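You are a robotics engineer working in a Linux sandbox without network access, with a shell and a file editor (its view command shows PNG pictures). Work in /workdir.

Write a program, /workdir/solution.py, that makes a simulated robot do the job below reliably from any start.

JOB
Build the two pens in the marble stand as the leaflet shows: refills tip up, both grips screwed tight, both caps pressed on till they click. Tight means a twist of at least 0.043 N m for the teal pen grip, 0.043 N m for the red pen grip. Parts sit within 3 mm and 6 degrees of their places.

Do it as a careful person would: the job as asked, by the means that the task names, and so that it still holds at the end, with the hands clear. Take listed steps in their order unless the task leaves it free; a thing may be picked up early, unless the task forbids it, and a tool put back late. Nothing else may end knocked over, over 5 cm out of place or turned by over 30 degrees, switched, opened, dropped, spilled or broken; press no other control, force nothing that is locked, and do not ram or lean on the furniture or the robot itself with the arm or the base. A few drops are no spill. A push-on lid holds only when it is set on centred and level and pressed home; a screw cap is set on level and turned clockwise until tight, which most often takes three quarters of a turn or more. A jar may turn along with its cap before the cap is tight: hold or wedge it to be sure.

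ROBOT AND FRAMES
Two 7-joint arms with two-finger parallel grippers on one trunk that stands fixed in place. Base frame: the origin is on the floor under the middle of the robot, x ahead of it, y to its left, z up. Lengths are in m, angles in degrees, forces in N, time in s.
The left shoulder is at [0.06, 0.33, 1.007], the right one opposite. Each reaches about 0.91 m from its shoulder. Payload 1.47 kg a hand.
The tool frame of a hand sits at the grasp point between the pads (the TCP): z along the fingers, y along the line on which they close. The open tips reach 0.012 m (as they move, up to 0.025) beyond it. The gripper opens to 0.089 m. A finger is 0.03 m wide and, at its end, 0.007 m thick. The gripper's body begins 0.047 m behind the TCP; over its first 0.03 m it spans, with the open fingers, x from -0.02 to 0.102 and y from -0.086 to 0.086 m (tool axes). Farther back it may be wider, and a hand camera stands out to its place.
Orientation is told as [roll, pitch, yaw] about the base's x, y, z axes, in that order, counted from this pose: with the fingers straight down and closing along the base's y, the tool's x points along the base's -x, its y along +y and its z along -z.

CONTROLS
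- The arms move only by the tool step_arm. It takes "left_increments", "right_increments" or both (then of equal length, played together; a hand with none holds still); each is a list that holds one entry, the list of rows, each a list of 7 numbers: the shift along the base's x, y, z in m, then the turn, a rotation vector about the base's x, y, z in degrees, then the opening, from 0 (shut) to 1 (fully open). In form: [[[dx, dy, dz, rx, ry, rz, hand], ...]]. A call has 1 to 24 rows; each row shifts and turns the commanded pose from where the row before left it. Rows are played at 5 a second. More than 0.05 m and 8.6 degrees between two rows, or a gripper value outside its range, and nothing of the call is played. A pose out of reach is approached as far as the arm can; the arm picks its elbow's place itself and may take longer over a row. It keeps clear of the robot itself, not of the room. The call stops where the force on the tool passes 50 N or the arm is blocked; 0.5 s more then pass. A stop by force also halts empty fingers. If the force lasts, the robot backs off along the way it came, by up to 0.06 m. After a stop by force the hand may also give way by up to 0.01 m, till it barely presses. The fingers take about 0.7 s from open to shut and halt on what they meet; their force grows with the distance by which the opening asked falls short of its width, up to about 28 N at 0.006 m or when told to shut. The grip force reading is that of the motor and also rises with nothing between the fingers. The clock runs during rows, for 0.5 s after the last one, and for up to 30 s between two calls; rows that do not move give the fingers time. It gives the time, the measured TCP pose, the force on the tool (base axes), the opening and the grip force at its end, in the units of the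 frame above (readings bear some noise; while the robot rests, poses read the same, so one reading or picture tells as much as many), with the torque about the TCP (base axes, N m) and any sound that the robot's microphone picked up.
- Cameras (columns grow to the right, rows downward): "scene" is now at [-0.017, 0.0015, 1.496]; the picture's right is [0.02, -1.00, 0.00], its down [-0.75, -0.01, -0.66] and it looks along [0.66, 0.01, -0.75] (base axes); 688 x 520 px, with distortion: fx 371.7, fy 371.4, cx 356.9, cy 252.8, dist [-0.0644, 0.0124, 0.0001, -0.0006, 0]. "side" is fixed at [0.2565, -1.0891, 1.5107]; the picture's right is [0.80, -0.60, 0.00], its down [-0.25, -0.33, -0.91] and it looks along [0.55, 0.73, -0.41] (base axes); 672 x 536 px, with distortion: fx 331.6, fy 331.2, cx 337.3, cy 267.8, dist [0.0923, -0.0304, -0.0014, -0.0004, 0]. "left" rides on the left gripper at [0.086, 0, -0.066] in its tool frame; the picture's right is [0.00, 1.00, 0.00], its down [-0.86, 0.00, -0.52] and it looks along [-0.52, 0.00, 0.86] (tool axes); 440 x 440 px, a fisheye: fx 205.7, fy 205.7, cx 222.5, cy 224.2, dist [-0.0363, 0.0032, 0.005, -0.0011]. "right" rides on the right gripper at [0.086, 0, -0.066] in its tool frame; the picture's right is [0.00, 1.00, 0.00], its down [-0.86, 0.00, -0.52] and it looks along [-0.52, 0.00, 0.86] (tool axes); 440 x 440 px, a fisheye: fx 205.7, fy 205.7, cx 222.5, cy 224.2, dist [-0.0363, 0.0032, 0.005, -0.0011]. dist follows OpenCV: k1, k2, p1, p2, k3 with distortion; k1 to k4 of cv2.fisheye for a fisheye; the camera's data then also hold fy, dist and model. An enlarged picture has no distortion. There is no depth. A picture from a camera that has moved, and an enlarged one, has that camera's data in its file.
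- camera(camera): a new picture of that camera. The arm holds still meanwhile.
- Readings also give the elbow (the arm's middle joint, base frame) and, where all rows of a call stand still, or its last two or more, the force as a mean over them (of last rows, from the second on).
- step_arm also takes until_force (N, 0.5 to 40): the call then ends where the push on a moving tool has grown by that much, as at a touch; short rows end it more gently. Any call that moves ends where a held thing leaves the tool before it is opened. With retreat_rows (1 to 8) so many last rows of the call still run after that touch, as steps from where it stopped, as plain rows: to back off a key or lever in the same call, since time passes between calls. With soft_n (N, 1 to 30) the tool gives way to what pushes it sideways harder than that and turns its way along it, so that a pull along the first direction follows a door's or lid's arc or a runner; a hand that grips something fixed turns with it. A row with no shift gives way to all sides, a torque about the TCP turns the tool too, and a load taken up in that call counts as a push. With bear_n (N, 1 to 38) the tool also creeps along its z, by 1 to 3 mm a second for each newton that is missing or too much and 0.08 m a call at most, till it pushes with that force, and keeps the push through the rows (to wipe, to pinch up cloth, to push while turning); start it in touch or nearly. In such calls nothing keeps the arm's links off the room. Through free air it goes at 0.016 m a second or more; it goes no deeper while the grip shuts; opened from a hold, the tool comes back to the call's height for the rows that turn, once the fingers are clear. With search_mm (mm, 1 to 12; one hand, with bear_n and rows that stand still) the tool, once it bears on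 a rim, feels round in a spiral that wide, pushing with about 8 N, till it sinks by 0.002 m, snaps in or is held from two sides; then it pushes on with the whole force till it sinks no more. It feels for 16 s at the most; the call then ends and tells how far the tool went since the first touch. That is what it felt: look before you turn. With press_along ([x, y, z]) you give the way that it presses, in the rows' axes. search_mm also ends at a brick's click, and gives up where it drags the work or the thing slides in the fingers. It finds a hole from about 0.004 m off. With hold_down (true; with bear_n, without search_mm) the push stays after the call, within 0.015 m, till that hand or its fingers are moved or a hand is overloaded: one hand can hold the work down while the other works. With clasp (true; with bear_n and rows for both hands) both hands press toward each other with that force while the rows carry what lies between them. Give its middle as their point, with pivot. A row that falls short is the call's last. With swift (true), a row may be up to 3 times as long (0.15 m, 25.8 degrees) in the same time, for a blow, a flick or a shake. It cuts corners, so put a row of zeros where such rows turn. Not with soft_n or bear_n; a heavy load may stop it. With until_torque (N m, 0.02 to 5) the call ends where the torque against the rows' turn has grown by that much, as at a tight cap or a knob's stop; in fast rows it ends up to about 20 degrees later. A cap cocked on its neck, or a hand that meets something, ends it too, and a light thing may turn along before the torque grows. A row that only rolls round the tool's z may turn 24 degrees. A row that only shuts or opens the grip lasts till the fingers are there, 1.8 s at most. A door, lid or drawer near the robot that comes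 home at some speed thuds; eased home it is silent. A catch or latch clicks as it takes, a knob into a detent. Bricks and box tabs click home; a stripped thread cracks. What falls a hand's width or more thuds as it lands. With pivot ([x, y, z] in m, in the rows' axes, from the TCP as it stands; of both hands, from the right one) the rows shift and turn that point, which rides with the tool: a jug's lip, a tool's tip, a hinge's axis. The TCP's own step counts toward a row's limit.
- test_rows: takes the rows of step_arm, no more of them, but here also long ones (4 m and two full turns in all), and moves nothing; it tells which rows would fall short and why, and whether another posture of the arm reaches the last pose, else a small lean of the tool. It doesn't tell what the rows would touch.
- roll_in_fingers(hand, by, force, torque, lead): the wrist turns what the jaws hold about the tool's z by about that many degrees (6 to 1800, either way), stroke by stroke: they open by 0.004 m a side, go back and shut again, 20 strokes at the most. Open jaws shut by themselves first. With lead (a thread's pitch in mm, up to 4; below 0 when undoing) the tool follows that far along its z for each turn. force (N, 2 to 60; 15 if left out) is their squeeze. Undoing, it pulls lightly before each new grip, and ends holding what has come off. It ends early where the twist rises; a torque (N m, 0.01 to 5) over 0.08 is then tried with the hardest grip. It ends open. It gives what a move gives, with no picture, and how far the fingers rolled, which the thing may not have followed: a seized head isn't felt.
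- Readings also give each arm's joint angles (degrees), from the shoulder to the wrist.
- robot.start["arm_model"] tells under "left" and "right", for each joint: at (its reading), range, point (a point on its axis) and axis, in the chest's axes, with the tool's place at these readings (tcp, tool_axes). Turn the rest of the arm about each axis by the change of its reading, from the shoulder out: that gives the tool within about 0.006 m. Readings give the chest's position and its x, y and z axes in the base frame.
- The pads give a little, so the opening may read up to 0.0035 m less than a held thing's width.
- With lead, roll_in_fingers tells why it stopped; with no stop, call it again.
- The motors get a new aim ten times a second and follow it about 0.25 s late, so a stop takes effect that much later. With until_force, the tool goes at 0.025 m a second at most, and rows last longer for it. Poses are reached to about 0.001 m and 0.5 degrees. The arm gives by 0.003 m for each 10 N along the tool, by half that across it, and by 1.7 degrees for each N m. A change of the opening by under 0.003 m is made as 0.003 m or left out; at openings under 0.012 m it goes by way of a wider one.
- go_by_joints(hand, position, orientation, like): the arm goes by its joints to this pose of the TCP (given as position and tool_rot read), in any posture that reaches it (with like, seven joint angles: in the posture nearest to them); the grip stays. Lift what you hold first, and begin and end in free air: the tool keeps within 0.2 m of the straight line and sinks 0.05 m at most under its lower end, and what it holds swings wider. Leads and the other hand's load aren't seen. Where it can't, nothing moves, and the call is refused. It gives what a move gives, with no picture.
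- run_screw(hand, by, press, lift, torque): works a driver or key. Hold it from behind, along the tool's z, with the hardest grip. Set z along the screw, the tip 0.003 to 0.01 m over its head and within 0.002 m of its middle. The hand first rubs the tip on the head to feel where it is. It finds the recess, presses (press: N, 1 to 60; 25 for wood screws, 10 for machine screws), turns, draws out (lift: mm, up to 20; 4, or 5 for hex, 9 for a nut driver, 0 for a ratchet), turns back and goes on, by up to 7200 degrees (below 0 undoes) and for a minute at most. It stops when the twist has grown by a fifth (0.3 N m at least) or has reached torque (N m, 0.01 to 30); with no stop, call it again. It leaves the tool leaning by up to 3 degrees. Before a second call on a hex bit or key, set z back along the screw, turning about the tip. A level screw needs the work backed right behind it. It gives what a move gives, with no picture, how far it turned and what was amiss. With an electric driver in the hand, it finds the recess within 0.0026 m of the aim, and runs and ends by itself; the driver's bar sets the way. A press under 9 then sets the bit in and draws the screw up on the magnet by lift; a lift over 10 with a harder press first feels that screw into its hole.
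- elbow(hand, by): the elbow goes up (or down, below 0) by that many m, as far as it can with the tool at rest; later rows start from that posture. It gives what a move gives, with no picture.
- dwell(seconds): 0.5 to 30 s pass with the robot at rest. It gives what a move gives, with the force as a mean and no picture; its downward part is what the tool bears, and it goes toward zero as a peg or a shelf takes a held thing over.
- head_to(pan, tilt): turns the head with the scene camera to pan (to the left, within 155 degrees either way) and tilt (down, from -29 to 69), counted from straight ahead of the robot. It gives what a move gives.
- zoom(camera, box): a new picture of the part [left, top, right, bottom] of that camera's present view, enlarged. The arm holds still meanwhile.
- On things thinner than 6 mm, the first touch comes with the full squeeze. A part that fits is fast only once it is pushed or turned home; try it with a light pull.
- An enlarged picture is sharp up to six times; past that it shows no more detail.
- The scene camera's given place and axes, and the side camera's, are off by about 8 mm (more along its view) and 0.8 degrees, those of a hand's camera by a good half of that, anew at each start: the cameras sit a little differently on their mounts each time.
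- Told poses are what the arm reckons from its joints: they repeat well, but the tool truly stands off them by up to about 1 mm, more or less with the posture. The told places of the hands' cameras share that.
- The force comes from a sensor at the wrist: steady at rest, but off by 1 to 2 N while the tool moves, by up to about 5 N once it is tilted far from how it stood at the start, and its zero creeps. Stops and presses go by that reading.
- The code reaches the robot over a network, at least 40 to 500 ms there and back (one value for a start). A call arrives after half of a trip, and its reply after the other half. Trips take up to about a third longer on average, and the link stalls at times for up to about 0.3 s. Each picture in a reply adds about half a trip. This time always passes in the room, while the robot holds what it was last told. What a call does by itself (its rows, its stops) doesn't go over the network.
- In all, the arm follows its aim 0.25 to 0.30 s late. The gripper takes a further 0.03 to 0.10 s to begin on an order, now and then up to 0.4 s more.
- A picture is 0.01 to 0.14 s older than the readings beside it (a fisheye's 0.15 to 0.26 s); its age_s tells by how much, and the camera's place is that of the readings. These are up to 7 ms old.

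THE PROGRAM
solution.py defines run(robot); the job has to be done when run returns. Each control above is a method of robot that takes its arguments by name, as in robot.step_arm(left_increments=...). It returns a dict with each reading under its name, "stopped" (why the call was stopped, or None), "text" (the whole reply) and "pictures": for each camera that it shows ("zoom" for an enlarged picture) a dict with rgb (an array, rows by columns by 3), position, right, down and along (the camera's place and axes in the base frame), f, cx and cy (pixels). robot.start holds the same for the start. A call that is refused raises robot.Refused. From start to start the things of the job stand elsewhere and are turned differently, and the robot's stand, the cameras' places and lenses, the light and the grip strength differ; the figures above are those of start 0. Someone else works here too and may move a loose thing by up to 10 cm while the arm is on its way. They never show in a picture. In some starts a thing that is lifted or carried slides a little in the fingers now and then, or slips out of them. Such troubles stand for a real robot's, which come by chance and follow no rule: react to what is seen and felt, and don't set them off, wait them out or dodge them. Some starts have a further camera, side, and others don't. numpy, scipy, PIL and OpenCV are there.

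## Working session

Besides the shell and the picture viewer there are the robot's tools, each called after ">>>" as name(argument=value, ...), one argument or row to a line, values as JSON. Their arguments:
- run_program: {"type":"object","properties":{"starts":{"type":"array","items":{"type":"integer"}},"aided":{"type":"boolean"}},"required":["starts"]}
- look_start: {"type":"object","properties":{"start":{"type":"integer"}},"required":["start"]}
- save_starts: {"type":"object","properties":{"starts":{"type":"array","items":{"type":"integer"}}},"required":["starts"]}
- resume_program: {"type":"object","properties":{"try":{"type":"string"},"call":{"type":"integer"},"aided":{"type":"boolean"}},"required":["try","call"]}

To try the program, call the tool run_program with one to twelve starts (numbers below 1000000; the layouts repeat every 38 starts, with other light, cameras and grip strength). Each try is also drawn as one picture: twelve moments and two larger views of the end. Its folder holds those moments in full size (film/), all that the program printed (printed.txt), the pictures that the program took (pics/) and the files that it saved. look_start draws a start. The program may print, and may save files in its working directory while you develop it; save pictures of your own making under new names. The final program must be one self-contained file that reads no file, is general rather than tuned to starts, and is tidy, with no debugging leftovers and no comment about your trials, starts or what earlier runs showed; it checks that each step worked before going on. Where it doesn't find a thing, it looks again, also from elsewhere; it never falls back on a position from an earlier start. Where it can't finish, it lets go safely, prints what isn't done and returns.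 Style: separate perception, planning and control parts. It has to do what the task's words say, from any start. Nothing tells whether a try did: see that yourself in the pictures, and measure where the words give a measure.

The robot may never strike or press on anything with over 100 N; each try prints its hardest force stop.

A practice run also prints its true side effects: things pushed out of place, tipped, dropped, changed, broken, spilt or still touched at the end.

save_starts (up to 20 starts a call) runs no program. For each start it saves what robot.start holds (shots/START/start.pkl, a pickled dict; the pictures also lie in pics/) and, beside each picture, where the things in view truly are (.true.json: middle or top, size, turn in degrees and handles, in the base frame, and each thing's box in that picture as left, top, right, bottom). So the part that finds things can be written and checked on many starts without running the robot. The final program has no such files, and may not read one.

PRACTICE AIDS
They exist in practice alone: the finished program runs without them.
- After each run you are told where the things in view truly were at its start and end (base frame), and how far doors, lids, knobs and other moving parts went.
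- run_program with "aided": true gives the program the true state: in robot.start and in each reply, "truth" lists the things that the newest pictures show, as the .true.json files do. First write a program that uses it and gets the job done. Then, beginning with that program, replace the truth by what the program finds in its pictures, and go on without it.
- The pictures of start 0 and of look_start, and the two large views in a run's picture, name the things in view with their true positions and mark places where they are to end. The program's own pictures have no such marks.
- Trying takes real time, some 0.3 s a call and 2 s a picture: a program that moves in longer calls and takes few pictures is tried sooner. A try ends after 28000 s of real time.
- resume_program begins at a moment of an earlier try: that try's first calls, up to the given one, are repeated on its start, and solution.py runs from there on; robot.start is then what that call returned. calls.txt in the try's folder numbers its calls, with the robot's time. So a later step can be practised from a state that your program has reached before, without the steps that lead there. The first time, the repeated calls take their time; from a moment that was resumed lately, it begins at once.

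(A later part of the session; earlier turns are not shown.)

```bash
cd /workdir && cat src/25_world.py src/30_vision.py
```

```text
# ======================================================================================
# What is known of the parts and where things are
# ======================================================================================

@dataclass(frozen=True, eq=False)
class Kind:
    """One kind of pen part. Heights in the pen count from the socket's floor."""
    name: str
    shape: Shape
    widths: tuple           # least and most between the pads
    seat: float             # height of its foot in the finished pen
    entry: float            # height at which its foot meets the pen on the way down
    engaged: float          # with its foot lower than this it may be let go
    standing_holds: tuple   # heights on the part for the pads' lowest corner, the best first
    lying_holds: tuple      # the same for the middle of the pads, when it lies
    coloured: bool = False
    slot: tuple = ()        # x and z of its foot in the rack
    travel: float = 0.0     # how far above its seat it rests until it is screwed or pressed

    @property
    def radius(self):
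        return self.widths[0] / 2


BARRELS = Kind('barrel', BARREL, (0.017, 0.0197), 0.0, 0.032, 0.012, (0.067, 0.076, 0.052),
               (0.070, 0.058, 0.046), True, (0.055, 0.006))
RINGS = Kind('ring', RING, (0.0186, 0.019), SHOULDER, NECK.z1, 0.0925, (0.0015,), (0.008, 0.014))
REFILLS = Kind('refill', REFILL, (0.006, 0.006), 0.005, NECK.z1, 0.060, (0.088, 0.075),
               (0.086, 0.072, 0.058), False, (0.0, 0.006))
GRIPS = Kind('grip', GRIP, (0.0115, 0.0122), 0.089, 0.131, 0.0945, (0.011,), (0.027, 0.031), True,
             (-0.055, 0.021), 0.003)
CAPS = Kind('cap', CAP, (0.017, 0.0192), 0.098, 0.131, 0.116, (0.016,), (0.026, 0.019, 0.033, 0.012), True,
            (), 0.002)
KINDS = (BARRELS, RINGS, REFILLS, GRIPS, CAPS)      # in the leaflet's order
RACK_COLUMNS = (0.026, -0.026)


@dataclass(eq=False)
class Part:
    kind: Kind
    colour: str             # None for rings and refills, which suit either pen
    pose: Pose

    @property
    def middle(self):
        return self.pose.at(self.kind.shape.length / 2)

    @property
    def stands(self):
        return self.pose.axis[2] > 0.8

    @property
    def skin(self):
        return self.pose(self.kind.shape.skin)


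class Scene:
    """The poses of the things on the table; None for one that has not been seen."""

    def __init__(self):
        self.stand = self.leaflet = self.rack = self.board = None
        self.loose = []
        self.pens = {colour: [] for colour in COLOURS}

    @property
    def table(self):
        return self.stand.p[2]

    def in_pen(self, colour, height):
        """The pose of a part whose foot is at this height in a pen."""
        return self.stand @ upright(SOCKET_PLACES[colour] + (SOCKET_FLOOR + height) * UP)

    def has(self, kind, colour):
        return any(part.kind is kind for part in self.pens[colour])

    def supply(self, kind, colour):
        return [part for part in self.loose if part.kind is kind and part.colour in (colour, None)]

    def missing(self, kind, colour=None):
        """How many parts of a kind, or of that colour, are neither in a pen nor found."""
        pens = [colour] if colour else COLOURS
        found = [part for part in self.loose if part.kind is kind and (not colour or part.colour == colour)]
        return sum(not self.has(kind, pen) for pen in pens) - len(found)

    def fixtures(self):
        return [(shape, pose) for shape, pose in ((STAND, self.stand), (RACK, self.rack), (BOARD, self.board)) if pose]

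    def solids(self, without=()):
        parts = self.loose + [part for pen in self.pens.values() for part in pen]
        return self.fixtures() + [(part.kind.shape, part.pose) for part in parts if part not in without]

    def leaflet_sheet(self):
        """Points on the leaflet; while it is unseen, wherever it may be behind the stand."""
        if self.leaflet:
            return self.leaflet(LEAFLET_SHEET)
        return self.stand(LEAFLET_SHEET + 0.06 * EX)

    def obstacles(self, without=()):
        return np.vstack([pose(shape.skin) for shape, pose in self.solids(without)] + [self.leaflet_sheet()])

    def support(self, point):
        """The height of what a thing at this place would rest on."""
        tops = [shape.body[0].high[2] for shape, pose in self.fixtures()
                if shape.body[0].contains(np.r_[pose.inverse(point)[:2], 0.005])]
        return self.table + max(tops, default=0.0)

# ======================================================================================
# Perception: pictures and the fitting of shapes to their edges
# ======================================================================================

def sample(image, pixels):
    """Bilinear samples of an image at pixels of any leading shape; zero outside."""
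    flat = np.asarray(pixels, np.float32).reshape(-1, 2)
    padded = np.zeros((-(-len(flat) // 1024) * 1024, 2), np.float32)
    padded[:len(flat)] = flat
    values = cv2.remap(image, padded.reshape(-1, 1024, 2), None, cv2.INTER_LINEAR)
    return values.reshape(len(padded), -1)[:len(flat)].reshape(*np.shape(pixels)[:-1], -1)


def ramp(values, low, high):
    return np.clip((values - low) / (high - low), 0, 1)


class View:
    """An undistorted picture from a hand camera, with the camera's and the tool's poses."""

    def __init__(self, rgb, f, centre, camera, tool, opening):
        self.rgb, self.f, self.centre = rgb.astype(np.float32), f, np.array(centre)
        self.camera, self.tool, self.opening = camera, tool, opening
        self.size = np.array(rgb.shape[1::-1])
        self._slopes = {}

    def project(self, points):
        local = (points - self.camera.p) @ self.camera.R
        return self.centre + self.f * local[..., :2] / np.maximum(local[..., 2:], 1e-3)

    def at_height(self, pixels, height):
        plane = (np.asarray(pixels, float) - self.centre) / self.f
        rays = np.concatenate([plane, np.ones_like(plane[..., :1])], -1) @ self.camera.R.T
        return self.camera.p + rays * (height - self.camera.p[2]) / rays[..., 2:]

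    def pixel_size(self, point):
        return float((point - self.camera.p) @ self.camera.axis / self.f)

    @cached_property
    def tints(self):
        """For each colour that matters, how much each pixel has it, from 0 to 1."""
        smooth = cv2.GaussianBlur(self.rgb, (0, 0), 0.8)
        r, g, b = np.moveaxis(smooth / (smooth.max(axis=2, keepdims=True) + 12), 2, 0)
        return {'teal': ramp(np.minimum(g, b) - r - 0.6 * abs(g - b), 0.15, 0.35),
                'red': ramp(r - np.maximum(g, b) - 1.2 * np.maximum(g - b, 0), 0.12, 0.32),
                'blue': ramp(b - np.maximum(r, g) - np.maximum(g - r, 0), 0.08, 0.22),
                'wood': ramp(np.minimum(r - g, g - b), 0.03, 0.08) * ramp(g, 0.5, 0.6)}

    def slopes(self, blur):
        """Colour gradients along columns and rows, scaled so that a step reads as its height."""
        if blur not in self._slopes:
            smooth = cv2.GaussianBlur(np.sqrt(self.rgb + 4), (0, 0), blur)
            gain = 2.5 * np.hypot(blur, 1.0) / 8
            self._slopes[blur] = [gain * cv2.Sobel(smooth, cv2.CV_32F, *d) for d in ((1, 0), (0, 1))]
        return self._slopes[blur]

    def contrast(self, pixels, normals, blur):
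        """Colour steps across and along the edges that have these normals."""
        return steps_across(*(sample(slope, pixels) for slope in self.slopes(blur)), normals)

    def normals(self, points, tangents):
        along = unit(self.project(points + 1e-4 * tangents) - self.project(points))
        return along[..., ::-1] * [1, -1]

    def shows(self, points, solids=()):
        """Which points lie in the picture, hidden neither by the hand nor by (shape, pose)s."""
        pixels = self.project(points)
        seen = np.all((pixels > 3) & (pixels < self.size - 4), axis=-1)
        toward_eye = unit(self.camera.p - points)[:, None]
        steps = np.r_[np.arange(0.0006, 0.012, 0.0006), np.arange(0.012, 0.14, 0.002)]
        rays = points[:, None] + steps[:, None] * toward_eye
        for shape, pose in solids:
            local = pose.inverse(rays)
            near = np.all((local > shape.skin.min(axis=0)) & (local < shape.skin.max(axis=0)), axis=-1)
            near[near] = shape.contains(local[near])
            seen &= ~near.any(axis=1)
        steps = np.arange(0.04, 0.17, 0.003)
        before = steps < np.linalg.norm(points - self.camera.p, axis=-1)[:, None] + 0.001
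        gaps = box_distances(self.tool.inverse(self.camera.p - steps[:, None] * toward_eye), gripper_boxes(self.opening)[:7])
        return seen & ~((gaps.min(axis=-1) < 0.0008) & before).any(axis=1)


def steps_across(gx, gy, normals):
    nx, ny = (normals[..., k:k + 1].astype(np.float32) for k in (0, 1))
    return np.linalg.norm(gx * nx + gy * ny, axis=-1), np.linalg.norm(gy * nx - gx * ny, axis=-1)


def edge_merit(across, along):
    """From 0 to 1: how clearly there is an edge that runs the expected way."""
    return np.maximum(across - 1.5 * along, 0) / (across + 1.0)


@dataclass(frozen=True)
class Freedom:
    """A way in which a pose is uncertain: a shift along, or a turn about, a direction."""
    direction: np.ndarray
    span: float             # how far to search, to both sides; zero leaves it to the refinement
    sigma: float            # the expected error
    pivot: np.ndarray = None


def shifts(span, sigma=None):
    return [Freedom(d, span, sigma or span) for d in (EX, EY)]


def displace(points, freedoms, amounts):
    """Points moved by rows of amounts, one for each freedom: turns first, then shifts."""
    amounts = np.atleast_2d(amounts)
    moved = np.broadcast_to(points, (len(amounts),) + points.shape)
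    shift = np.zeros((len(amounts), 3))
    for freedom, amount in zip(freedoms, amounts.T):
        if freedom.pivot is None:
            shift += np.outer(amount, freedom.direction)
        elif amount.any():
            rotations = turn(np.outer(amount, freedom.direction))
            moved = freedom.pivot + (moved - freedom.pivot) @ rotations.transpose(0, 2, 1)
    return moved + shift[:, None]


def displaced_pose(pose, freedoms, amounts):
    frame = displace(pose(np.vstack([np.zeros(3), np.eye(3)])), freedoms, amounts)[0]
    return Pose(frame[0], (frame[1:] - frame[0]).T)


@dataclass
class Fit:
    pose: Pose
    quality: float          # the share of the expected edges that were found
    matches: list           # for each view: (view, points in the shape's frame, pixels, normals)


def visible_edges(view, shape, pose, solids):
    points, tangents = shape.edges(pose.inverse(view.camera.p), max(0.0006, 2 * view.pixel_size(pose.p)))
    points, tangents = pose(points), tangents @ pose.R.T
    seen = view.shows(points, [(shape, pose), *solids])
    return points[seen], view.normals(points[seen], tangents[seen])


def visible_paint(view, shape, pose, solids):
    points = pose(shape.paint(pose.inverse(view.camera.p)))
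    return points[view.shows(points, solids)]


def tint_of(views, shape, pose, colour, solids=()):
    """How much of a colour a part's painted bands show, from 0 to 1."""
    seen = [(view, visible_paint(view, shape, pose, solids)) for view in views]
    values = [sample(view.tints[colour], view.project(points)) for view, points in seen if len(points)]
    return float(np.vstack(values).mean()) if values else 0.0


def search_grid(views, points, freedoms):
    """A grid over the freedoms' spans, and its pitch in pixels."""
    moves = [max(np.linalg.norm(view.project(displace(points, [f], [f.span])[0]) - view.project(points), axis=1).max()
                 for view in views) for f in freedoms]
    pitch = 2.0
    while np.prod([2 * np.round(move / pitch) + 1 for move in moves]) > 9000:
        pitch += 0.5
    counts = [int(np.round(move / pitch)) for move in moves]
    axes = [np.arange(-count, count + 1) * f.span / max(count, 1) for f, count in zip(freedoms, counts)]
    return np.array(list(itertools.product(*axes))), pitch


def search_pose(views, shape, guess, freedoms, solids, colour):
    """The best pose on a grid over the freedoms' spans, and the grid's pitch in pixels."""
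    edges = [(view, *visible_edges(view, shape, guess, solids)) for view in views]
    edges = [(view, points[::1 + len(points) // 120], normals[::1 + len(points) // 120])
             for view, points, normals in edges if len(points) >= 8]
    if not edges:
        return guess, 3.0
    grid, pitch = search_grid([view for view, _, _ in edges], edges[0][1], freedoms)
    scores = -0.01 * ((grid / [f.sigma for f in freedoms]) ** 2).sum(axis=1)
    for view, points, normals in edges:
        paint = visible_paint(view, shape, guess, solids) if colour else ()
        for first in range(0, len(grid), 2000):
            chunk = slice(first, first + 2000)
            pixels = view.project(displace(points, freedoms, grid[chunk]))
            scores[chunk] += edge_merit(*view.contrast(pixels, normals, max(1.2, 0.5 * pitch))).mean(axis=1)
            if len(paint):
                pixels = view.project(displace(paint, freedoms, grid[chunk]))
                scores[chunk] += 0.4 * sample(view.tints[colour], pixels).mean(axis=(1, 2))
    return displaced_pose(guess, freedoms, grid[np.argmax(scores)]), pitch


def match_edges(view, points, normals, reach):
    """For each edge point the pixel of a clear step within reach, and whether there is one."""
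    offsets = np.arange(-reach - 1, reach + 1.01, 0.5)
    pixels = view.project(points)
    across, along = view.contrast(pixels[:, None] + offsets[:, None] * normals[:, None], normals[:, None], 1.0)
    middle = across[:, 1:-1]
    peaks = (middle >= across[:, :-2]) & (middle > across[:, 2:]) & (middle > 1.5 * along[:, 1:-1]) & (middle > 0.45)
    merit = peaks * np.sqrt(middle) * np.exp(-0.5 * (offsets[1:-1] / reach) ** 2)
    best, rows = merit.argmax(axis=1), np.arange(len(points))
    before, peak, after = (across[rows, best + k] for k in range(3))
    refined = offsets[best + 1] + 0.25 * (before - after) / np.minimum(before - 2 * peak + after, -1e-6)
    found = merit[rows, best] > 0
    return pixels + np.where(found, refined, 0)[:, None] * normals, found


def fit_shape(views, shape, guess, freedoms, solids=(), colour=None):
    """Fits a shape's edges to the views: a grid search, then a robust refinement."""
    pose, pitch = search_pose(views, shape, guess, freedoms, solids, colour)
    sigmas = np.array([f.sigma for f in freedoms])
    so_far = np.zeros(len(freedoms))
    fit = Fit(pose, 0.0, [])
    for reach in (pitch + 1.5, 2.5, 2.0):
        matches, expected = [], 0
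        for view in views:
            points, normals = visible_edges(view, shape, pose, solids)
            expected += len(points)
            if len(points):
                pixels, found = match_edges(view, points, normals, reach)
                matches.append((view, points[found], pixels[found], normals[found]))
        if sum(len(match[1]) for match in matches) < 12:
            return Fit(pose, 0.0, [])
        here = [f if f.pivot is None else replace(f, pivot=pose(guess.inverse(f.pivot))) for f in freedoms]

        def misses(x):
            return np.concatenate([((view.project(displace(points, here, x * sigmas)[0]) - pixels) * normals).sum(axis=1)
                                   for view, points, pixels, normals in matches])

        def residuals(x):
            miss = misses(x)
            return np.r_[miss / (1 + miss ** 2) ** 0.25, 3 * (x + so_far)]

        x = least_squares(residuals, np.zeros(len(freedoms)), max_nfev=10).x
        local = [(view, pose.inverse(points), pixels, normals) for view, points, pixels, normals in matches]
        pose, so_far = displaced_pose(pose, here, x * sigmas), so_far + x
        fit = Fit(pose, float((abs(misses(x)) < 1.5).sum() / max(expected, 24)), local)
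    return fit


def calibrate_camera(fits):
    """Solves for the camera's offset on its mount from views of fixed things.

    fits holds one list of Fits for each thing, all made with the same, uncorrected mount.
    Gives the correction in the camera's frame, the things' places and the scatter in pixels."""
    def unpack(x):
        places = [np.r_[x[7 + 2 * k:9 + 2 * k], x[6]] * 0.001 + start for k, start in enumerate(starts)]
        return Pose(x[:3] * 0.001, turn(x[3:6])), places

    def residuals(x):
        correction, places = unpack(x)
        rows = []
        for place, thing in zip(places, fits):
            for fit in thing:
                view, points, pixels, normals = fit.matches[0]
                local = (view.camera @ correction).inverse(Pose(place, fit.pose.R)(points))
                miss = ((view.centre + view.f * local[:, :2] / local[:, 2:] - pixels) * normals).sum(axis=1)
                common = normals @ np.linalg.lstsq(normals, miss, rcond=None)[0]
                rows.append((miss - common + 0.12 * common) / np.sqrt(len(miss)) / 0.15)
        return np.concatenate(rows + [x[:3] / 8, x[3:6] / 0.6])

    height = np.mean([fit.pose.p[2] for thing in fits for fit in thing])
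    starts = [np.r_[np.mean([fit.pose.p[:2] for fit in thing], axis=0), height] for thing in fits]
    solution = least_squares(residuals, np.zeros(7 + 2 * len(fits)))
    return (*unpack(solution.x), float(np.sqrt(2 * solution.cost / sum(map(len, fits)))))
```

```bash
cd /workdir && cat src/40_survey.py src/50_kinematics.py src/70_control.py
```

```text
# ======================================================================================
# Perception: finding things on the table
# ======================================================================================

PITCH = 0.001               # what a pixel of an overhead view covers on the table


def overhead_view(tiles, low, high, table):
    """Joins pictures from one place into a white-balanced one that looks straight down."""
    eye = tiles[0].camera.p
    columns, rows = np.round((np.array(high) - low)[::-1] / PITCH).astype(int)
    view = View(np.zeros((rows, columns, 3)), (eye[2] - table) / PITCH, (np.array(high) - eye[:2])[::-1] / PITCH,
                Pose(eye, np.array([-EY, -EX, -UP]).T), tiles[0].tool, tiles[0].opening)
    ground = view.at_height(np.dstack(np.meshgrid(np.arange(columns), np.arange(rows))), table)
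    total = np.zeros((rows, columns, 1), np.float32)
    for tile in tiles:
        pixels = tile.project(ground)
        inside = np.minimum(pixels - 1, tile.size - 2 - pixels).min(axis=2, keepdims=True)
        weight = (ramp(inside, 0, 30) ** 2 * (tile.f / 500) ** 4).astype(np.float32)
        rgb = sample(tile.rgb, pixels)
        shared = ((weight > 0) & (total > 0))[..., 0]
        if shared.sum() > 200:
            rgb *= np.median((view.rgb[shared] + 1) / (rgb[shared] + 1), axis=0)
        total += weight
        view.rgb += (rgb - view.rgb) * weight / np.maximum(total, 1e-12)
    colours = view.rgb[total[..., 0] > 0][::7]
    for _ in range(2):
        greyish = np.ptp(colours, axis=1) / (colours.max(axis=1) + 1)
        gain = 130 / np.median(colours[greyish <= np.percentile(greyish, 60)], axis=0)
        colours, view.rgb = colours * gain, view.rgb * gain.astype(np.float32)
    return view


def peaks(scores, count, floor, spacing):
    """Pixels of the highest local maxima."""
    highest = cv2.dilate(scores, np.ones((spacing, spacing), np.uint8))
    rows, columns = np.nonzero((scores >= highest) & (scores > floor))
    return np.c_[columns, rows][np.argsort(-scores[rows, columns])[:count]]


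def annulus(inner, outer):
    reach = np.arange(-int(outer) - 1, int(outer) + 2)
    radius = np.hypot(*np.meshgrid(reach, reach))
    kernel = ((radius >= inner) & (radius <= outer)).astype(np.float32)
    return kernel / kernel.sum()


def cover(view, solids, grow=0.003):
    """Which pixels these (shape, pose)s fill."""
    mask = np.zeros(view.rgb.shape[:2], np.uint8)
    for shape, pose in solids:
        points = LEAFLET_SHEET if shape is LEAFLET else shape.skin
        cv2.fillConvexPoly(mask, cv2.convexHull(view.project(pose(points)).astype(np.int32)), 1)
    return cv2.dilate(mask, np.ones((2 * int(grow / PITCH) + 1,) * 2, np.uint8)) > 0


def blobs(mask, least):
    """The pixels of each connected patch of at least so many, the largest first."""
    count, labels, stats, _ = cv2.connectedComponentsWithStats(mask.astype(np.uint8))
    order = [k for k in np.argsort(-stats[:, cv2.CC_STAT_AREA]) if k and stats[k, cv2.CC_STAT_AREA] >= least]
    return [np.argwhere(labels == k)[:, ::-1].astype(np.float32) for k in order[:8]]


def best_fit(fits, floor):
    return max((fit for fit in fits if fit.quality > floor), key=lambda fit: fit.quality, default=None)


def find_stand(views, table):
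    """The stand's pose, from a teal and a red collar that lie the right way apart."""
    fits = []
    for view in views:
        scale = 1 / view.pixel_size(np.r_[view.camera.p[:2], table + STAND_TOP])
        collars = []
        for colour in COLOURS:
            inner, outer = (cv2.filter2D(view.tints[colour], -1, annulus(a * scale, b * scale))
                            for a, b in ((0.010, 0.014), (0.017, 0.021)))
            collars.append(view.at_height(peaks(inner - outer, 3, 0.25, 15), table + STAND_TOP))
        for teal, red in itertools.product(*collars):
            if abs(apart(teal, red) - 0.090) < 0.012:
                guess = upright((teal + red) / 2 - STAND_TOP * UP, heading(teal - red) - 90)
                fits.append(fit_shape([view], STAND, guess, shifts(0.004) + [
                    Freedom(unit(guess.p - view.camera.p), 0.03, 0.03), Freedom(UP, 3, 5, guess.p)]))
    fit = best_fit(fits, 0.5)
    return fit and fit.pose


def find_leaflet(views, stand):
    """The leaflet that stands behind the stand."""
    guess = stand @ upright([0.085, 0.02, 0])
    fit = fit_shape(views, LEAFLET, guess, [Freedom(stand.R[:, 0], 0.04, 0.06), Freedom(stand.R[:, 1], 0.1, 0.15),
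                                            Freedom(UP, 12, 20, guess.p)], [(STAND, stand)])
    return fit.pose if fit.quality > 0.5 else None


def find_slab(views, shape, table, solids):
    """A wooden rack or board, from a patch of wood of about its size."""
    block = shape.body[0]
    area = np.prod((np.array(block.high) - block.low)[:2]) / PITCH ** 2
    fits = []
    for view in views:
        wood = cv2.morphologyEx((view.tints['wood'] > 0.5).astype(np.uint8), cv2.MORPH_CLOSE, np.ones((3, 3), np.uint8))
        wood = cv2.morphologyEx(wood, cv2.MORPH_OPEN, cv2.getStructuringElement(cv2.MORPH_ELLIPSE, (19, 19)))
        for pixels in blobs(wood & ~cover(view, solids, -0.0), 0.45 * area):
            middle, sides, angle = cv2.minAreaRect(pixels)
            place = view.at_height(middle, table + block.high[2]) - block.high[2] * UP
            if len(pixels) < 1.8 * area and not any(apart(place, fit.pose.p) < 0.02 and fit.quality > 0.7 for fit in fits):
                for yaw in (wrap(-angle, 180), wrap(90 - angle, 180)):
                    fits.append(fit_shape(views, shape, upright(place, yaw),
                                          shifts(0.016, 0.03) + [Freedom(UP, 6, 12, place)], solids))
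    fit = best_fit(fits, 0.6)
    return fit and fit.pose


def ring_places(view, hidden):
    """Pixels round which the edges run in a circle as wide as a ring."""
    gx, gy = view.slopes(1.0)
    radius = RING_BAND.r0 / PITCH
    scores = np.zeros(view.rgb.shape[:2], np.float32)
    for angle in range(0, 180, 15):
        normal = level(angle)[:2]
        merit = edge_merit(*steps_across(gx, gy, normal))
        for reach in (-radius, radius, -0.78 * radius, 0.78 * radius):
            scores += cv2.warpAffine(merit, np.c_[np.eye(2), reach * normal], tuple(view.size)) / 48
    return peaks(scores * ~hidden, 4, 0.22, 13)


def colour_places(view, colour, hidden, least):
    """The middle and the long direction, in pixels, of each patch of a colour."""
    mask = cv2.morphologyEx(((view.tints[colour] > 0.5) & ~hidden).astype(np.uint8), cv2.MORPH_CLOSE, np.ones((7, 7), np.uint8))
    places = []
    for pixels in blobs(mask, least):
        spreads, directions = np.linalg.eigh(np.cov(pixels.T))
        places.append((pixels.mean(axis=0), directions[:, 1], np.sqrt(12 * spreads[::-1]) * PITCH))
    return places


# ======================================================================================
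# Planning: the arms' reach and postures
# ======================================================================================

@dataclass
class Posture:
    """How an arm stands for a tool pose when its elbow is up."""
    elbow: np.ndarray
    stretch: float          # from the shoulder to the wrist
    bend: float             # of the wrist, downward
    twist: float            # of the forearm
    roll: float             # of the tool


class ArmModel:
    """The geometry of one arm, from the model that the robot tells."""

    def __init__(self, start, side):
        model = start['arm_model'][side]
        chest = Pose(np.array(start['chest position'], float), np.array(start['chest axes'], float).T)
        points = chest(model['point'])
        self.side = side
        self.shoulder, elbow, wrist = points[1], points[3], points[5]
        self.upper, self.fore = np.linalg.norm(elbow - self.shoulder), np.linalg.norm(wrist - elbow)
        self.crook = 90 - abs(angle_between(chest.R @ model['axis'][4], wrist - elbow) - 90)
        wrist = (chest @ Pose(np.array(model['tcp']), np.array(model['tool_axes']).T)).inverse(wrist)
        self.wrist_back, self.wrist_offset = -wrist[2], np.hypot(*wrist[:2])

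    def spare_reach(self, tool):
        """By how much the arm is short of full stretch at a tool pose."""
        shoulder = tool.inverse(self.shoulder)
        return self.upper + self.fore - np.hypot(shoulder[2] + self.wrist_back, np.hypot(*shoulder[:2]) - self.wrist_offset)

    def bearing(self, point):
        return heading(point - self.shoulder)

    def within_reach(self, tool, spare=0.012):
        """The pose, drawn in toward the shoulder as far as needed."""
        for _ in range(4):
            tool = tool.shifted(min(self.spare_reach(tool) - spare, 0) * level(self.bearing(tool.p)))
        return tool

    def posture(self, tool):
        back = tool.at(-self.wrist_back)
        outward = level(self.bearing(tool.p))
        for _ in range(4):
            wrist = back - self.wrist_offset * outward
            stretch = np.linalg.norm(wrist - self.shoulder)
            along, across = (wrist - self.shoulder) / stretch, level(self.bearing(wrist) + 90)
            out = min((self.upper ** 2 - self.fore ** 2 + stretch ** 2) / (2 * stretch), self.upper)
            elbow = self.shoulder + out * along + np.sqrt(self.upper ** 2 - out ** 2) * np.cross(along, across)
            forearm = turn(across * self.crook) @ unit(wrist - elbow)
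            hinge = unit(np.cross(forearm, tool.axis) + 1e-6 * across)
            sign = np.sign(hinge @ across)
            outward = sign * np.cross(tool.axis, hinge)
        return Posture(elbow, stretch, sign * angle_between(forearm, tool.axis),
                       angle_between(sign * hinge, across), angle_between(outward, tool.R[:, 0]))

    def strain(self, tool):
        """How awkward a tool pose is for the arm: near 0 when easy, infinite when ruled out."""
        spare = self.spare_reach(tool)
        if spare < 0.006:
            return np.inf
        posture = self.posture(tool)
        if posture.stretch < 0.22 or posture.roll > 160 or posture.twist > 75:
            return np.inf
        return float(3 * ramp(-spare, -0.035, 0) ** 2 + 3 * ramp(-posture.stretch, -0.33, -0.22) ** 2
                     + 2 * ramp(-abs(posture.bend), -22, 0) + (posture.twist / 50) ** 2 + (posture.roll / 150) ** 2)

# ======================================================================================
# Control: one hand with its camera
# ======================================================================================

class Link:
    """The robot and its latest readings."""

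    def __init__(self, robot):
        self.robot = robot
        self.readings = robot.start

    def call(self, control, **arguments):
        try:
            reply = getattr(self.robot, control)(**arguments)
        except self.robot.Refused as refusal:
            raise Trouble(f'{control} was refused: {refusal}') from refusal
        if 'left_position' in reply:
            self.readings = reply
        return reply


class Hand:
    """Moves one arm and takes pictures with its camera. `aim` mirrors the commanded pose."""

    def __init__(self, link, side):
        self.link, self.side = link, side
        self.model = ArmModel(link.readings, side)
        self.lens = link.readings['pictures'][side]
        self.correction = Pose(np.zeros(3))
        self.aim = self.pose
        self.asked = self.opening

    def reading(self, name):
        return np.array(self.link.readings[f'{self.side}_{name}'], float)

    @property
    def pose(self):
        return Pose(self.reading('position'), axes_from_told(self.reading('tool_rot')))

    @property
    def opening(self):
        return float(self.reading('opening'))

    @property
    def force(self):
        return self.reading('contact_force')

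    @property
    def joints(self):
        return self.reading('joint angles')

    @property
    def mount(self):
        return CAMERA_MOUNT @ self.correction

    def play(self, steps, **options):
        """Plays (pose, opening) steps as rows, and gives the last reply."""
        reply = None
        for first in range(0, len(steps), 24):
            rows, line = [], [self.aim] + [pose for pose, _ in steps[first:first + 24]]
            for pose, opening in steps[first:first + 24]:
                rows.append([*map(float, pose.p - self.aim.p), *map(float, turn_vector(pose.R @ self.aim.R.T)),
                             float(np.clip(opening / FULL_OPENING, 0, 1))])
                self.aim, self.asked = pose, opening
            reply = self.link.call('step_arm', **{f'{self.side}_increments': [rows]}, **options)
            if 'bear_n' in options:
                self.aim = self.pose
            elif reply['stopped']:
                self.aim = self.nearest_on(line)
            if reply['stopped']:
                break
        return reply

    def nearest_on(self, line):
        """The pose along a line of poses that lies nearest to the tool."""
        poses = [a.toward(b, share) for a, b in zip(line[:-1], line[1:]) for share in np.linspace(0, 1, 11)]
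        return min(poses, key=lambda pose: np.hypot(*(np.array(pose.gap(self.pose)) * [1, 0.001])))

    def steps(self, poses, pace=0.025, spin=7.0, opening=None, start=None):
        """Straight stretches through poses, cut into steps of at most a pace and a spin."""
        steps, last = [], start or self.aim
        for pose in poses:
            distance, angle = last.gap(pose)
            count = int(np.ceil(max(distance / pace, angle / spin, 1e-6)))
            steps += [(last.toward(pose, (k + 1) / count), self.asked if opening is None else opening)
                      for k in range(count)]
            last = pose
        return steps

    def move(self, *poses, pace=0.025, opening=None):
        """Moves through free air."""
        steps = self.steps(poses, pace, opening=opening)
        reply = self.play(steps + steps[-1:])
        distance, angle = self.pose.gap(poses[-1])
        if reply['stopped'] or distance > 0.005 or angle > 2.5:
            self.aim = self.pose
            raise Trouble(f"the {self.side} hand did not arrive: {reply['stopped'] or 'it fell short'}")

    def settle(self, goal, tolerance=0.00025, tries=6):
        """Nudges the tool until it reads within a level tolerance of the goal."""
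        for _ in range(tries):
            miss = goal.p - self.pose.p
            if np.hypot(*miss[:2]) < tolerance and abs(miss[2]) < 0.0008:
                return
            self.play([(self.aim.shifted(miss * [0.8, 0.8, 0.6]), self.asked)] * 2)

    def feel(self, goal, force, pace=0.002):
        """Moves toward a pose until it is there or meets a force; tells whether it met one."""
        return bool(self.play(self.steps([goal], pace), until_force=force)['stopped'])

    def grip(self, opening):
        self.play([(self.aim, opening)] * 2)

    def rest(self, rows=2):
        self.play([(self.aim, self.asked)] * rows)

    def swing_to(self, pose, joints):
        """Goes to a pose by the joints, to take up a new posture."""
        self.link.call('go_by_joints', hand=self.side, position=pose.p.tolist(),
                       orientation=told_from_axes(pose.R), like=[float(q) for q in joints])
        self.aim = self.pose

    def fisheye_pixels(self, points):
        local = (self.pose @ self.mount).inverse(points)
        off_axis = np.hypot(local[:, 0], local[:, 1]) + 1e-9
        angle = np.arctan2(off_axis, local[:, 2])
        bent = angle * (1 + sum(k * angle ** (2 * n + 2) for n, k in enumerate(self.lens['dist'])))
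        return np.array([self.lens['cx'], self.lens['cy']]) + local[:, :2] * (self.lens['f'] * bent / off_axis)[:, None]

    def look(self, points, margin=0.012):
        """An enlarged picture that shows these points with a margin round them."""
        points = np.atleast_2d(points)
        pixels = self.fisheye_pixels(np.vstack([points + margin * d for d in np.vstack([np.eye(3), -np.eye(3)])]))
        size = np.array(self.lens['rgb'].shape[1::-1])
        half = float(np.clip(np.ptp(pixels, axis=0).max() / 2, 34, 130))
        middle = np.clip((pixels.min(axis=0) + pixels.max(axis=0)) / 2, half, size - half)
        box = [int(round(v)) for v in (*(middle - half), *(middle + half))]
        picture = self.link.call('zoom', camera=self.side, box=box)['pictures']['zoom']
        axes = Rotation.from_matrix(np.array([picture['right'], picture['down'], picture['along']]).T).as_matrix()
        camera = Pose(np.array(picture['position']), axes).toward(self.pose @ CAMERA_MOUNT, 0.5)
        return View(picture, camera @ self.correction, camera @ CAMERA_MOUNT.inverse, self.opening)
```

```bash
cd /workdir && cat dev/devlib.py dev/hooks.py dev/build.sh dev/a9.py dev/lay.py truthlib.py
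```

```text
import glob,pickle,sys
src=''.join(open(f).read() for f in sorted(glob.glob('/workdir/src/*.py')))
exec(compile(src,'all_src','exec'),globals())
def overlay(view,fit,shape,solids=(),scale=1,gamma=0.7,text=None):
    im=(255*(view.rgb/255)**gamma).astype('u1')
    im=cv2.resize(im,None,fx=scale,fy=scale)
    pts,n=visible_edges(view,shape,fit.pose,solids)
    if len(pts):
        px,found=match_edges(view,pts,n,2.0)
        for u,f in zip((view.project(pts)+.5)*scale-.5,found): cv2.circle(im,(int(round(u[0])),int(round(u[1]))),0 if scale==1 else 1,(0,255,0) if f else (255,0,255),-1)
    cv2.putText(im,text or '%.2f'%fit.quality,(5,15),0,0.5,(255,255,0))
    return im
def sheet(ims,cols=3,out='/workdir/pics/m.png'):
    h=max(i.shape[0] for i in ims); w=max(i.shape[1] for i in ims)
    W=np.zeros((h*(-(-len(ims)//cols)),w*cols,3),'u1')
    for k,i in enumerate(ims): W[k//cols*h:k//cols*h+i.shape[0],k%cols*w:k%cols*w+i.shape[1]]=i
    cv2.imwrite(out,W[...,::-1])
def xview(e,corr=None):
    pic=e['pic']; h=e['h']
    tool=Pose(np.array(e['read'][h+'_position']),axes_from_told(e['read'][h+'_tool_rot']))
    U,_,V=np.linalg.svd(np.array([pic['right'],pic['down'],pic['along']]).T)
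    cam=Pose(np.array(pic['position']),U@V).toward(tool@CAMERA_MOUNT,0.5)
    return View(pic,cam if corr is None else cam@corr,tool,e['read'][h+'_opening'])
def load_survey(d):
    o=pickle.load(open(d+'/survey.pkl','rb')); V={'left':[],'right':[]}
    for e in o['views']:
        V[e['side']].append(View(e['rgb'],e['f'],e['c'],Pose(e['cp'],e['cR']),Pose(e['tp'],e['tR']),e['op']))
    return V,list(o['truth'].values())
import os,re
from PIL import Image
def run_views(d):
    d=d if d.startswith('/') else '/workdir/runs/'+d
    ps=sorted(glob.glob(d+'/pics/*_zoom.png'),key=lambda f:int(os.path.basename(f).split('_')[0])); vs=sorted(glob.glob(d+'/view*.npz'),key=lambda f:int(re.findall(r'\d+',os.path.basename(f))[0]))
    ps=ps[len(ps)-len(vs):]; out={}
    for p,f in zip(ps,vs):
        e=np.load(f); v=View(np.array(Image.open(p).convert('RGB')),float(e['f']),e['c'],Pose(e['cp'],e['cR']),Pose(e['tp'],e['tR']),float(e['op']))
        v.tag=int(re.findall(r'\d+',os.path.basename(f))[0]); v.pic=int(os.path.basename(p).split('_')[0]); v.side=str(e['side']); out[v.tag]=v
    return out

# ---- development hooks (never part of the final file) ----
import pickle, atexit
DEV={'fits':[],'n':0,'truth':{}}
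_fit_shape=fit_shape
def _shape_name(shape):
    return next((k for k,v in globals().items() if v is shape and k.isupper()),'shape')
def fit_shape(views,shape,guess,freedoms,solids=()):
    fit=_fit_shape(views,shape,guess,freedoms,solids)
    DEV['n']+=1
    for j,view in enumerate(views):
        im=(255*(view.rgb/255)**0.7).astype('u1')
        pts,n=visible_edges(view,shape,fit.pose,solids)
        if len(pts):
            px,found=match_edges(view,pts,n,2.0)
            for u,f in zip(view.project(pts),found): cv2.circle(im,(int(round(u[0])),int(round(u[1]))),0,(0,255,0) if f else (255,0,255),-1)
        cv2.putText(im,'%s %.2f'%(_shape_name(shape),fit.quality),(5,30),0,0.5,(255,255,0))
        cv2.imwrite('fit%03d_%d.jpg'%(DEV['n'],j),im[...,::-1],[cv2.IMWRITE_JPEG_QUALITY,88])
    print('  fit%03d'%DEV['n'],_shape_name(shape),'q%.2f'%fit.quality,(fit.pose.p*1000).round(1),'d',((fit.pose.p-guess.p)*1000).round(1),'ax',np.degrees(fit.pose.axis[:2]).round(1),'yaw %.1f'%fit.pose.yaw,[v.tag for v in views])
    return fit
_look=Hand.look
def _look2(self,points,margin=0.012):
    v=_look(self,points,margin); v.tag=DEV.get('calls',0)
    np.savez('view%03d.npz'%v.tag,f=v.f,c=v.centre,cp=v.camera.p,cR=v.camera.R,tp=v.tool.p,tR=v.tool.R,op=v.opening,side=self.side)
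    return v
Hand.look=_look2
_call=Link.call
def _call2(self,control,**a):
    r=_call(self,control,**a); DEV['calls']=DEV.get('calls',0)+1
    if r.get('truth'): DEV['truth']=r['truth']
    extra={k:v for k,v in r.items() if k not in('text','pictures','truth','clock','taken') and not k.startswith(('left','right','chest','head','stopped in')) and v}
    if 'stopped' in extra: extra['stopped']=extra['stopped'][:90]
    if control!='zoom' and (extra or DEV.get('verbose')):
        s='left' if ('left_increments' in a or a.get('hand')=='left') else 'right'
        print('   call',DEV['calls'],control,{k:v for k,v in a.items() if 'incr' not in k and k not in('like','position','orientation')},r.get(s+'_position'),'F',r.get(s+'_contact_force'),'T',r.get(s+'_torque'),'op',r.get(s+'_opening'),r.get(s+'_finger_force'),extra)
    return r
Link.call=_call2
#!/bin/bash
# build.sh final | build.sh dev [extra files]
cd /workdir
if [ "$1" = final ]; then cat src/*.py > solution.py; else shift; cat src/*.py dev/hooks.py "$@" > solution.py; fi
python3 -m py_compile solution.py
exec(open('/workdir/dev/devlib.py').read())
import time
ims=[]
for d in sys.argv[1:]:
    V,T=load_survey('/workdir/runs/'+d)
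    t0=time.time()
    O=[overhead_view(V[s],(0.36,-0.44),(0.90,0.44),0.74) for s in V]; print('mosaic',time.time()-t0)
    S=[find_stand([o],0.74) for o in O]; print([ (s.p.round(4),round(s.yaw,1)) for s in S],time.time()-t0)
    for o,st in zip(O,S):
        # crude calibration for this test: shift the camera so that the stand is at the table height
        o.camera=o.camera.shifted(np.r_[S[0].p[:2],0.74]-st.p)
    st=upright(np.r_[S[0].p[:2],0.74],S[0].yaw)
    for top in (0.06,0.08,0.097,0.12,0.14):
        tp=np.array([top,0,0.265]); C=[-0.21*EY+0.6*tp,-0.21*EY,0.21*EY,0.21*EY+0.6*tp]
        LEAFLET=Shape(LEAFLET.body,(),(),polygon(C)[:3])
        guess = st @ upright([0.085, 0.02, 0])
        f=fit_shape(O, LEAFLET, guess, [Freedom(st.R[:, 0], 0.04, 0.06), Freedom(st.R[:, 1], 0.1, 0.15),Freedom(UP, 12, 20, guess.p)], [(STAND, st)])
        print(top,'%.2f'%f.quality,(f.pose.p-st.p).round(3),round(f.pose.yaw,1))
    t0=time.time()
    r=find_slab(O,RACK,0.74,[(STAND,st)]); b=find_slab(O,BOARD,0.74,[(STAND,st)]+([(RACK,r)] if r else [])); print(r and (r.p.round(3),round(r.yaw)),b and (b.p.round(3),round(b.yaw)),time.time()-t0)
    for o in O:
        im=overlay(o,Fit(b,0,[]),BOARD) if b else o.rgb.clip(0,255).astype('u1')
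        for p in ring_places(o,np.zeros(im.shape[:2],bool)): cv2.circle(im,tuple(map(int,p)),14,(255,0,255),1)
        t=o.tints; tm=np.dstack([t['red']*255+t['wood']*120,t['teal']*255+t['wood']*100,t['blue']*255]).clip(0,255).astype('u1')
        ims+= [im,tm]
sheet([cv2.resize(i,None,fx=0.55,fy=0.55,interpolation=cv2.INTER_AREA) for i in ims],4)
import sys; sys.path.insert(0,'/workdir')
from truthlib import *
for s in range(38):
    T=things(s); st=start(s)
    def g(n): return [t for t in T if t['name']==n]
    o='%2d '%s
    for n,sh in (('marble pen stand','S'),('barrel rack','K'),('peg board','P'),('teal pen cap','tc'),('red pen cap','rc'),('brass ring','r')):
        for t in g(n): o+='%s(%d,%d%s%s) '%(sh,t['centre'][0]*1000,t['centre'][1]*1000,(',z%d'%(t['centre'][2]*1000)) if sh in('tc','rc','r') and t['centre'][2]>0.7485 else '',(',y%d'%t['yaw']+(',t%d'%t['tilt'] if sh in('tc','rc') and t['tilt']!=90 else '')) if sh in('K','tc','rc') else '')
    print(o, 'chest',np.round(st['chest position'],3).tolist() if abs(st['chest position'][2]-1.007)>0.002 else '')
import json,pickle,glob
import numpy as np
def things(s):
    th={}
    for f in glob.glob(f'/workdir/shots/{s}/pics/*.true.json'):
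        for t in json.load(open(f))['things']:
            th[(t['name'],tuple(t['centre']))]=t
    return list(th.values())
def start(s):
    return pickle.load(open(f'/workdir/shots/{s}/start.pkl','rb'))
```

```bash
cd /workdir && cat dev/ecommon.py dev/e15.py dev/e14.py | head -330
```

```text
def travel(hand,pose):
    q=hand.model.posture(pose); assert q is not None
    hand.swing_to(pose,q)
def home(hand):
    travel(hand,Pose(np.array([0.42,0.38 if hand.side=='left' else -0.38,1.03]),tool_axes(0,20)))
def held_at(point,axes,g): return Pose(np.array(point)-axes@np.array(g),axes)
def calibrate(hand,holes):
    mid=np.mean(holes,axis=0); b=hand.model.bearing(mid); fits=[[],[]]
    for az,tilt,off in [(0,30,[-.01,0,.08]),(45,30,[-.01,0,.08]),(0,55,[-.02,0,.10]),(-45,30,[-.01,0,.08]),(0,10,[-.04,0,.08])]:
        travel(hand,Pose(mid+off,tool_axes(b*.5+az,tilt)))
        v=hand.look(holes,0.025)
        for k in (0,1):
            g=upright(holes[k]); f=_fit_shape([v],SOCKET,g,shifts(0.008)+[Freedom(unit(g.p-v.camera.p),0.015,0.02),Freedom(UP,0,5,g.p)])
            if f.quality>0.7: fits[k].append(f)
    c,pl,sc=calibrate_camera(fits); hand.correction=c
    print('cal',c.p.round(5).tolist(),turn_vector(c.R).round(3).tolist(),np.round(pl,5).tolist(),sc,list(map(len,fits)))
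    return pl
def in_hand(tool,pivot,span=0.003,tspan=4):
    return [Freedom(tool.R[:,1],tspan,5,pivot),Freedom(unit(np.cross(tool.R[:,1],UP)),span,0.003),Freedom(UP,0,0.002),Freedom(tool.R[:,1],0.001,0.001)]
def show(h,tag=''): print(tag,(h.pose.p*1000).round(1),'aim-pose',((h.aim.p-h.pose.p)*1000).round(1),'F',h.force,'T',h.reading('torque'),'op',h.opening,h.reading('finger_force'),'q',h.joints)
def attach(robot,s):
    import pickle
    st=pickle.load(open('/workdir/shots/%d/start.pkl'%s,'rb'))
    link=Link(robot); now=dict(robot.start); m=dict(st); m.update({k:v for k,v in now.items() if k!='pictures'}); link.readings=m
    L,R=Hand(link,'left'),Hand(link,'right')
    return link,L,R
def truth(name): return [t for t in DEV['truth'] if name in t['name']]
def tell(*names):
    for n in names:
        for t in truth(n): print('    TRUE',t['name'],t['centre'],t.get('yaw'),t.get('tilt'))
def attach12(robot):
    link,L,R=attach(robot,12)
    R.correction=Pose(np.array([-0.00161, 0.00103, -0.01075]),turn([0.225, -0.349, 0.237]))
    L.correction=Pose(np.array([-0.0014, 0.0022, -0.0126]),turn([0.14, 0.2, 0.06]))
    return link,L,R
HOLES=np.array([[.62,.08,.78],[.62,-.01,.78]])
def rise(h,z=0.96,opening=None): h.move(h.aim.shifted(UP*max(0,z-h.aim.p[2])),opening=opening)
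def travel(hand,pose,q=None,depth=0):
    m=hand.model
    if q is None: q=m.posture(pose)
    assert q is not None
    q0=hand.joints
    P=np.array([m.forward(q0+(q-q0)*s)[0].p for s in np.linspace(0,1,11)])
    dev=np.linalg.norm(P-np.linspace(P[0],P[-1],11),axis=1).max()
    if dev>0.04 and depth<3:
        qm=(q0+q)/2; mid=Pose((P[0]+P[-1])/2,m.forward(qm)[0].R)
        qm=m.posture(mid,qm); print('   via',dev.round(3),qm.round())
        travel(hand,mid,qm,depth+1); travel(hand,pose,q,depth+1)
    else: hand.swing_to(pose,q)
def travel(hand,pose):
    m=hand.model; q=m.posture(pose); q0=hand.joints; a=hand.aim
    way=[Pose(a.p+s*(pose.p-a.p),m.forward(q0+(q-q0)*s)[0].R) for s in np.linspace(0,1,9)[1:-1]]
    hand.move(*way,pose,pace=0.04); print('   travel want',q.round().astype(int),'got',hand.joints.round().astype(int))
def run(robot):
    link,L,R=attach12(robot); h=R
    axis=np.array([0.6203,0.0808,0.88]); h.asked=0
    h.grip(0.03); h.move(h.aim.shifted(UP*0.05))
    b=h.model.bearing(axis)
    def at(az): return Pose(np.r_[axis[:2],0.848+tip_reach(0.012)],tool_axes(az,0))
    h.move(at(b).shifted(UP*0.05)); h.move(at(b+120).shifted(UP*0.05)); h.move(at(b+120),pace=0.01); h.settle(at(b+120)); show(h,'down')
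    for op in (0.0105,0.009,0.0):
        h.grip(0.024); h.play(h.steps([at(b),at(b+120)],spin=20)); h.settle(at(b+120)); h.rest(4); show(h,'open')
        h.grip(op); h.rest(3); show(h,'shut %s'%op)
        for az in (b+80,b,b-120):
            h.play(h.steps([at(az)],spin=20)); show(h,'turned'); h.rest(4); show(h,'rest'); tell('teal pen grip','teal pen barrel')
    h.grip(0.024); h.play(h.steps([at(b)],spin=20)); show(h,'open')
    DEV['verbose']=1
    for force,tq in ((40,0.079),(60,0.2),(60,0.5)):
        r=link.call('roll_in_fingers',hand='right',by=120,force=force,torque=tq); print(r['text'].split('\n')[-3:]); tell('teal pen grip','teal pen barrel')
def run(robot):
    link=Link(robot); L,R=Hand(link,'left'),Hand(link,'right')
    out={'views':[],'truth':{}}
    for h,s in ((L,1),(R,-1)):
        h.move(h.aim.shifted(UP*(1.13-h.aim.p[2])),pace=0.045)
    for h,s in ((R,-1),(L,1)):
        T=Pose(np.array([0.48,0.18*s,1.13]),tool_axes(0,15))
        if h is R: T0=Pose(np.array([0.45,-0.3,1.13]),tool_axes(0,15))
        else: T0=T
        q=h.model.posture(T0)
        try: h.swing_to(T0,q); print('swing ok')
        except Trouble as e:
            print('swing refused'); travel(h,T0)
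        print(h.side,q.round(),h.joints.round(),h.reading('elbow'))
    travel(R,Pose(np.array([0.48,-0.18,1.13]),tool_axes(0,15)))
    for h,s in ((L,1),(R,-1)):
        for x0,x1 in ((0.36,0.61),(0.61,0.90)):
            for y0,y1 in ((0.15,0.44),(-0.13,0.15),(-0.42,-0.13)):
                v=h.look([[x,y*s,0.75] for x in(x0,x1) for y in(y0,y1)],0.004)
                out['views'].append(dict(side=h.side,rgb=v.rgb.astype('u1'),f=v.f,c=v.centre,cp=v.camera.p,cR=v.camera.R,tp=v.tool.p,tR=v.tool.R,op=v.opening))
                for t in DEV['truth']: out['truth'][(t['name'],tuple(t['centre']))]=t
    pickle.dump(out,open('survey.pkl','wb'))
```

```bash
cd /workdir && python dev/lay.py 2>&1 | cut -c1-220 | head -50; nproc; free -g | head -2
```

```text
 0 K(587,196,y-74) tc(568,54,y-172) rc(548,-78,y-82) r(533,-129) r(572,-35)  chest 
 1 K(602,239,y-79) tc(555,-43,y-65) rc(699,-96,z756,y19,t70) r(612,29) r(531,35)  chest 
 2 S(670,-15) K(568,190,y-71) P(620,-200) tc(600,43,y-169) rc(475,39,y-155) r(463,-203) r(543,-106)  chest 
 3 S(720,-115) K(697,119,y-103) tc(669,-247,y104) rc(576,-107,y38) r(558,-230) r(631,-112)  chest 
 4 K(688,122,y-75) P(720,-250) tc(583,-108,y39) rc(678,-12,y146) r(600,-294) r(642,-155)  chest 
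 5 S(620,85) K(545,289,y-58) P(570,-100) tc(616,-182,y-21) rc(479,44,y-59) r(474,-75) r(478,133)  chest 
 6 K(683,195,y-89) P(635,-81) tc(610,-216,y144) rc(634,-108,z761,y71)  chest 
 7 S(670,-15) K(578,185,y-78) P(620,-200) tc(463,-50,y-147) rc(560,-52,y-117) r(476,-171) r(560,4)  chest 
 8 S(720,-15) K(628,163,y-76) P(737,-218) tc(809,-269,y-33) rc(558,-178,y3) r(512,-226) r(639,-120)  chest 
 9 S(720,-115) K(632,109,y-91) P(621,-295) tc(596,-288,z760,y87) rc(564,-215,y-2) r(711,-289) r(638,-81)  chest 
10 S(670,-65) K(599,124,y-122) tc(556,-159,y70) rc(569,-205,z754,y108,t73) r(501,-86) r(483,-241)  chest 
11 S(670,-15) K(633,208,y-98) P(554,-196) tc(612,-137,z749,y48) rc(536,-28,y-49) r(528,118) r(560,33)  chest 
12 S(620,35) K(500,213,y-96) P(577,-172) tc(532,90,y-57) rc(534,-205,z760,y62) r(594,-81) r(416,7)  chest 
13 K(581,244,y-65) P(507,-85) tc(460,-52,z760,y106) rc(541,125,y-99) r(793,-180) r(603,-170)  chest 
14 S(620,-65) K(593,148,y-123) P(534,-253) tc(510,-163,y46) rc(615,-267,z750,y-34) r(429,-19) r(542,-326)  chest 
15 S(770,35) K(660,238,y-72) P(720,-150) tc(682,47,y-109) rc(628,-112,y56) r(660,96) r(602,64)  chest 
16 S(670,35) K(620,250,y-120) P(650,-132) tc(533,143,y86) rc(528,70,y-54) r(660,-144,z756) r(516,-88)  chest 
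17 S(670,-115) K(644,95,y-114) tc(493,-222,y-122) rc(486,-39,y-22) r(590,-303) r(687,-322,z756)  chest 
18 S(770,85) K(645,281,y-117) P(720,-100) tc(663,106,y-170) rc(698,-27,y68) r(611,132) r(573,-20)  chest 
19 S(770,85) P(720,-100) tc(685,98,y-173) rc(652,42,y94) r(579,-33) r(607,-76)  chest 
20 S(770,35) P(744,-142) tc(630,-83,y-117) rc(646,6,y-150) r(692,-153,z756) r(600,112)  chest 
21 S(720,-15) P(588,-99) tc(566,-76,z760,y165) rc(541,68,y-152) r(625,38) r(527,-203)  chest 
22 S(670,85) K(604,268,y-61) P(620,-100) tc(535,14,y129) rc(505,56,y139) r(487,123) r(716,-160)  chest 
23 K(583,171,y-86) P(670,-200) tc(558,-17,y-2) rc(747,-198,y5) r(621,-67) r(516,-154)  chest 
24 S(670,-65) K(583,123,y-98) P(620,-250) tc(532,-164,y-54) rc(548,-68,y-49) r(581,7) r(493,19)  chest 
25 S(720,35) K(676,210,y-79) P(584,-115) tc(606,52,y28) rc(503,-57,y47) r(688,-191) r(545,-17)  chest 
26 S(670,-65) K(635,164,y-101) tc(599,-151,y35) rc(693,-320,y90) r(706,-261) r(537,55)  chest 
27 S(670,35) K(594,204,y-101) P(536,-82) tc(536,-176,y34) rc(505,76,y57) r(645,-125) r(543,-120,z756)  chest 
28 S(670,35) K(567,223,y-113) P(605,-152) tc(701,-80,y154) rc(569,-67,y-87) r(541,41) r(519,-38)  chest 
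29 K(672,149,y-69) tc(657,-192,y9) rc(635,16,y-2) r(783,-181) r(699,-189)  chest 
30 S(620,35) K(570,240,y-56) P(570,-150) tc(683,-202,y41) rc(570,-75,y35) r(474,35) r(407,28)  chest 
31 S(720,-65) K(610,128,y-78) P(670,-250) tc(717,-179,y67) rc(597,-231,z754,y128,t75) r(551,-158)  chest 
32 S(620,-15) K(509,179,y-120) P(587,-214) tc(538,-263,z760,y138) rc(427,35,y-129) r(494,-53) r(493,-101)  chest 
33 S(720,35) K(665,212,y-87) P(670,-150) tc(630,-32,y-134) rc(581,-104,y3) r(606,54) r(577,-144)  chest 
34 S(720,85) K(696,298,y-90) P(670,-100) tc(537,40,y90) rc(520,186,y-9) r(523,-112) r(626,-183)  chest 
35 S(720,-15) K(674,209,y-97) P(670,-200) tc(744,-183,y-176) rc(551,11,y-72) r(595,123) r(532,-149)  chest 
36 S(620,35) K(559,248,y-71) P(556,-139) tc(642,-178,z749,y19) rc(468,-44,y-85) r(472,32)  chest 
37 S(720,-65) K(625,136,y-109) P(696,-232) tc(748,-297,y99) rc(518,-47,y64) r(565,-295) r(517,-142)  chest 
2
               total        used        free      shared  buff/cache   available
Mem:               3           0           3           0           0           3
```

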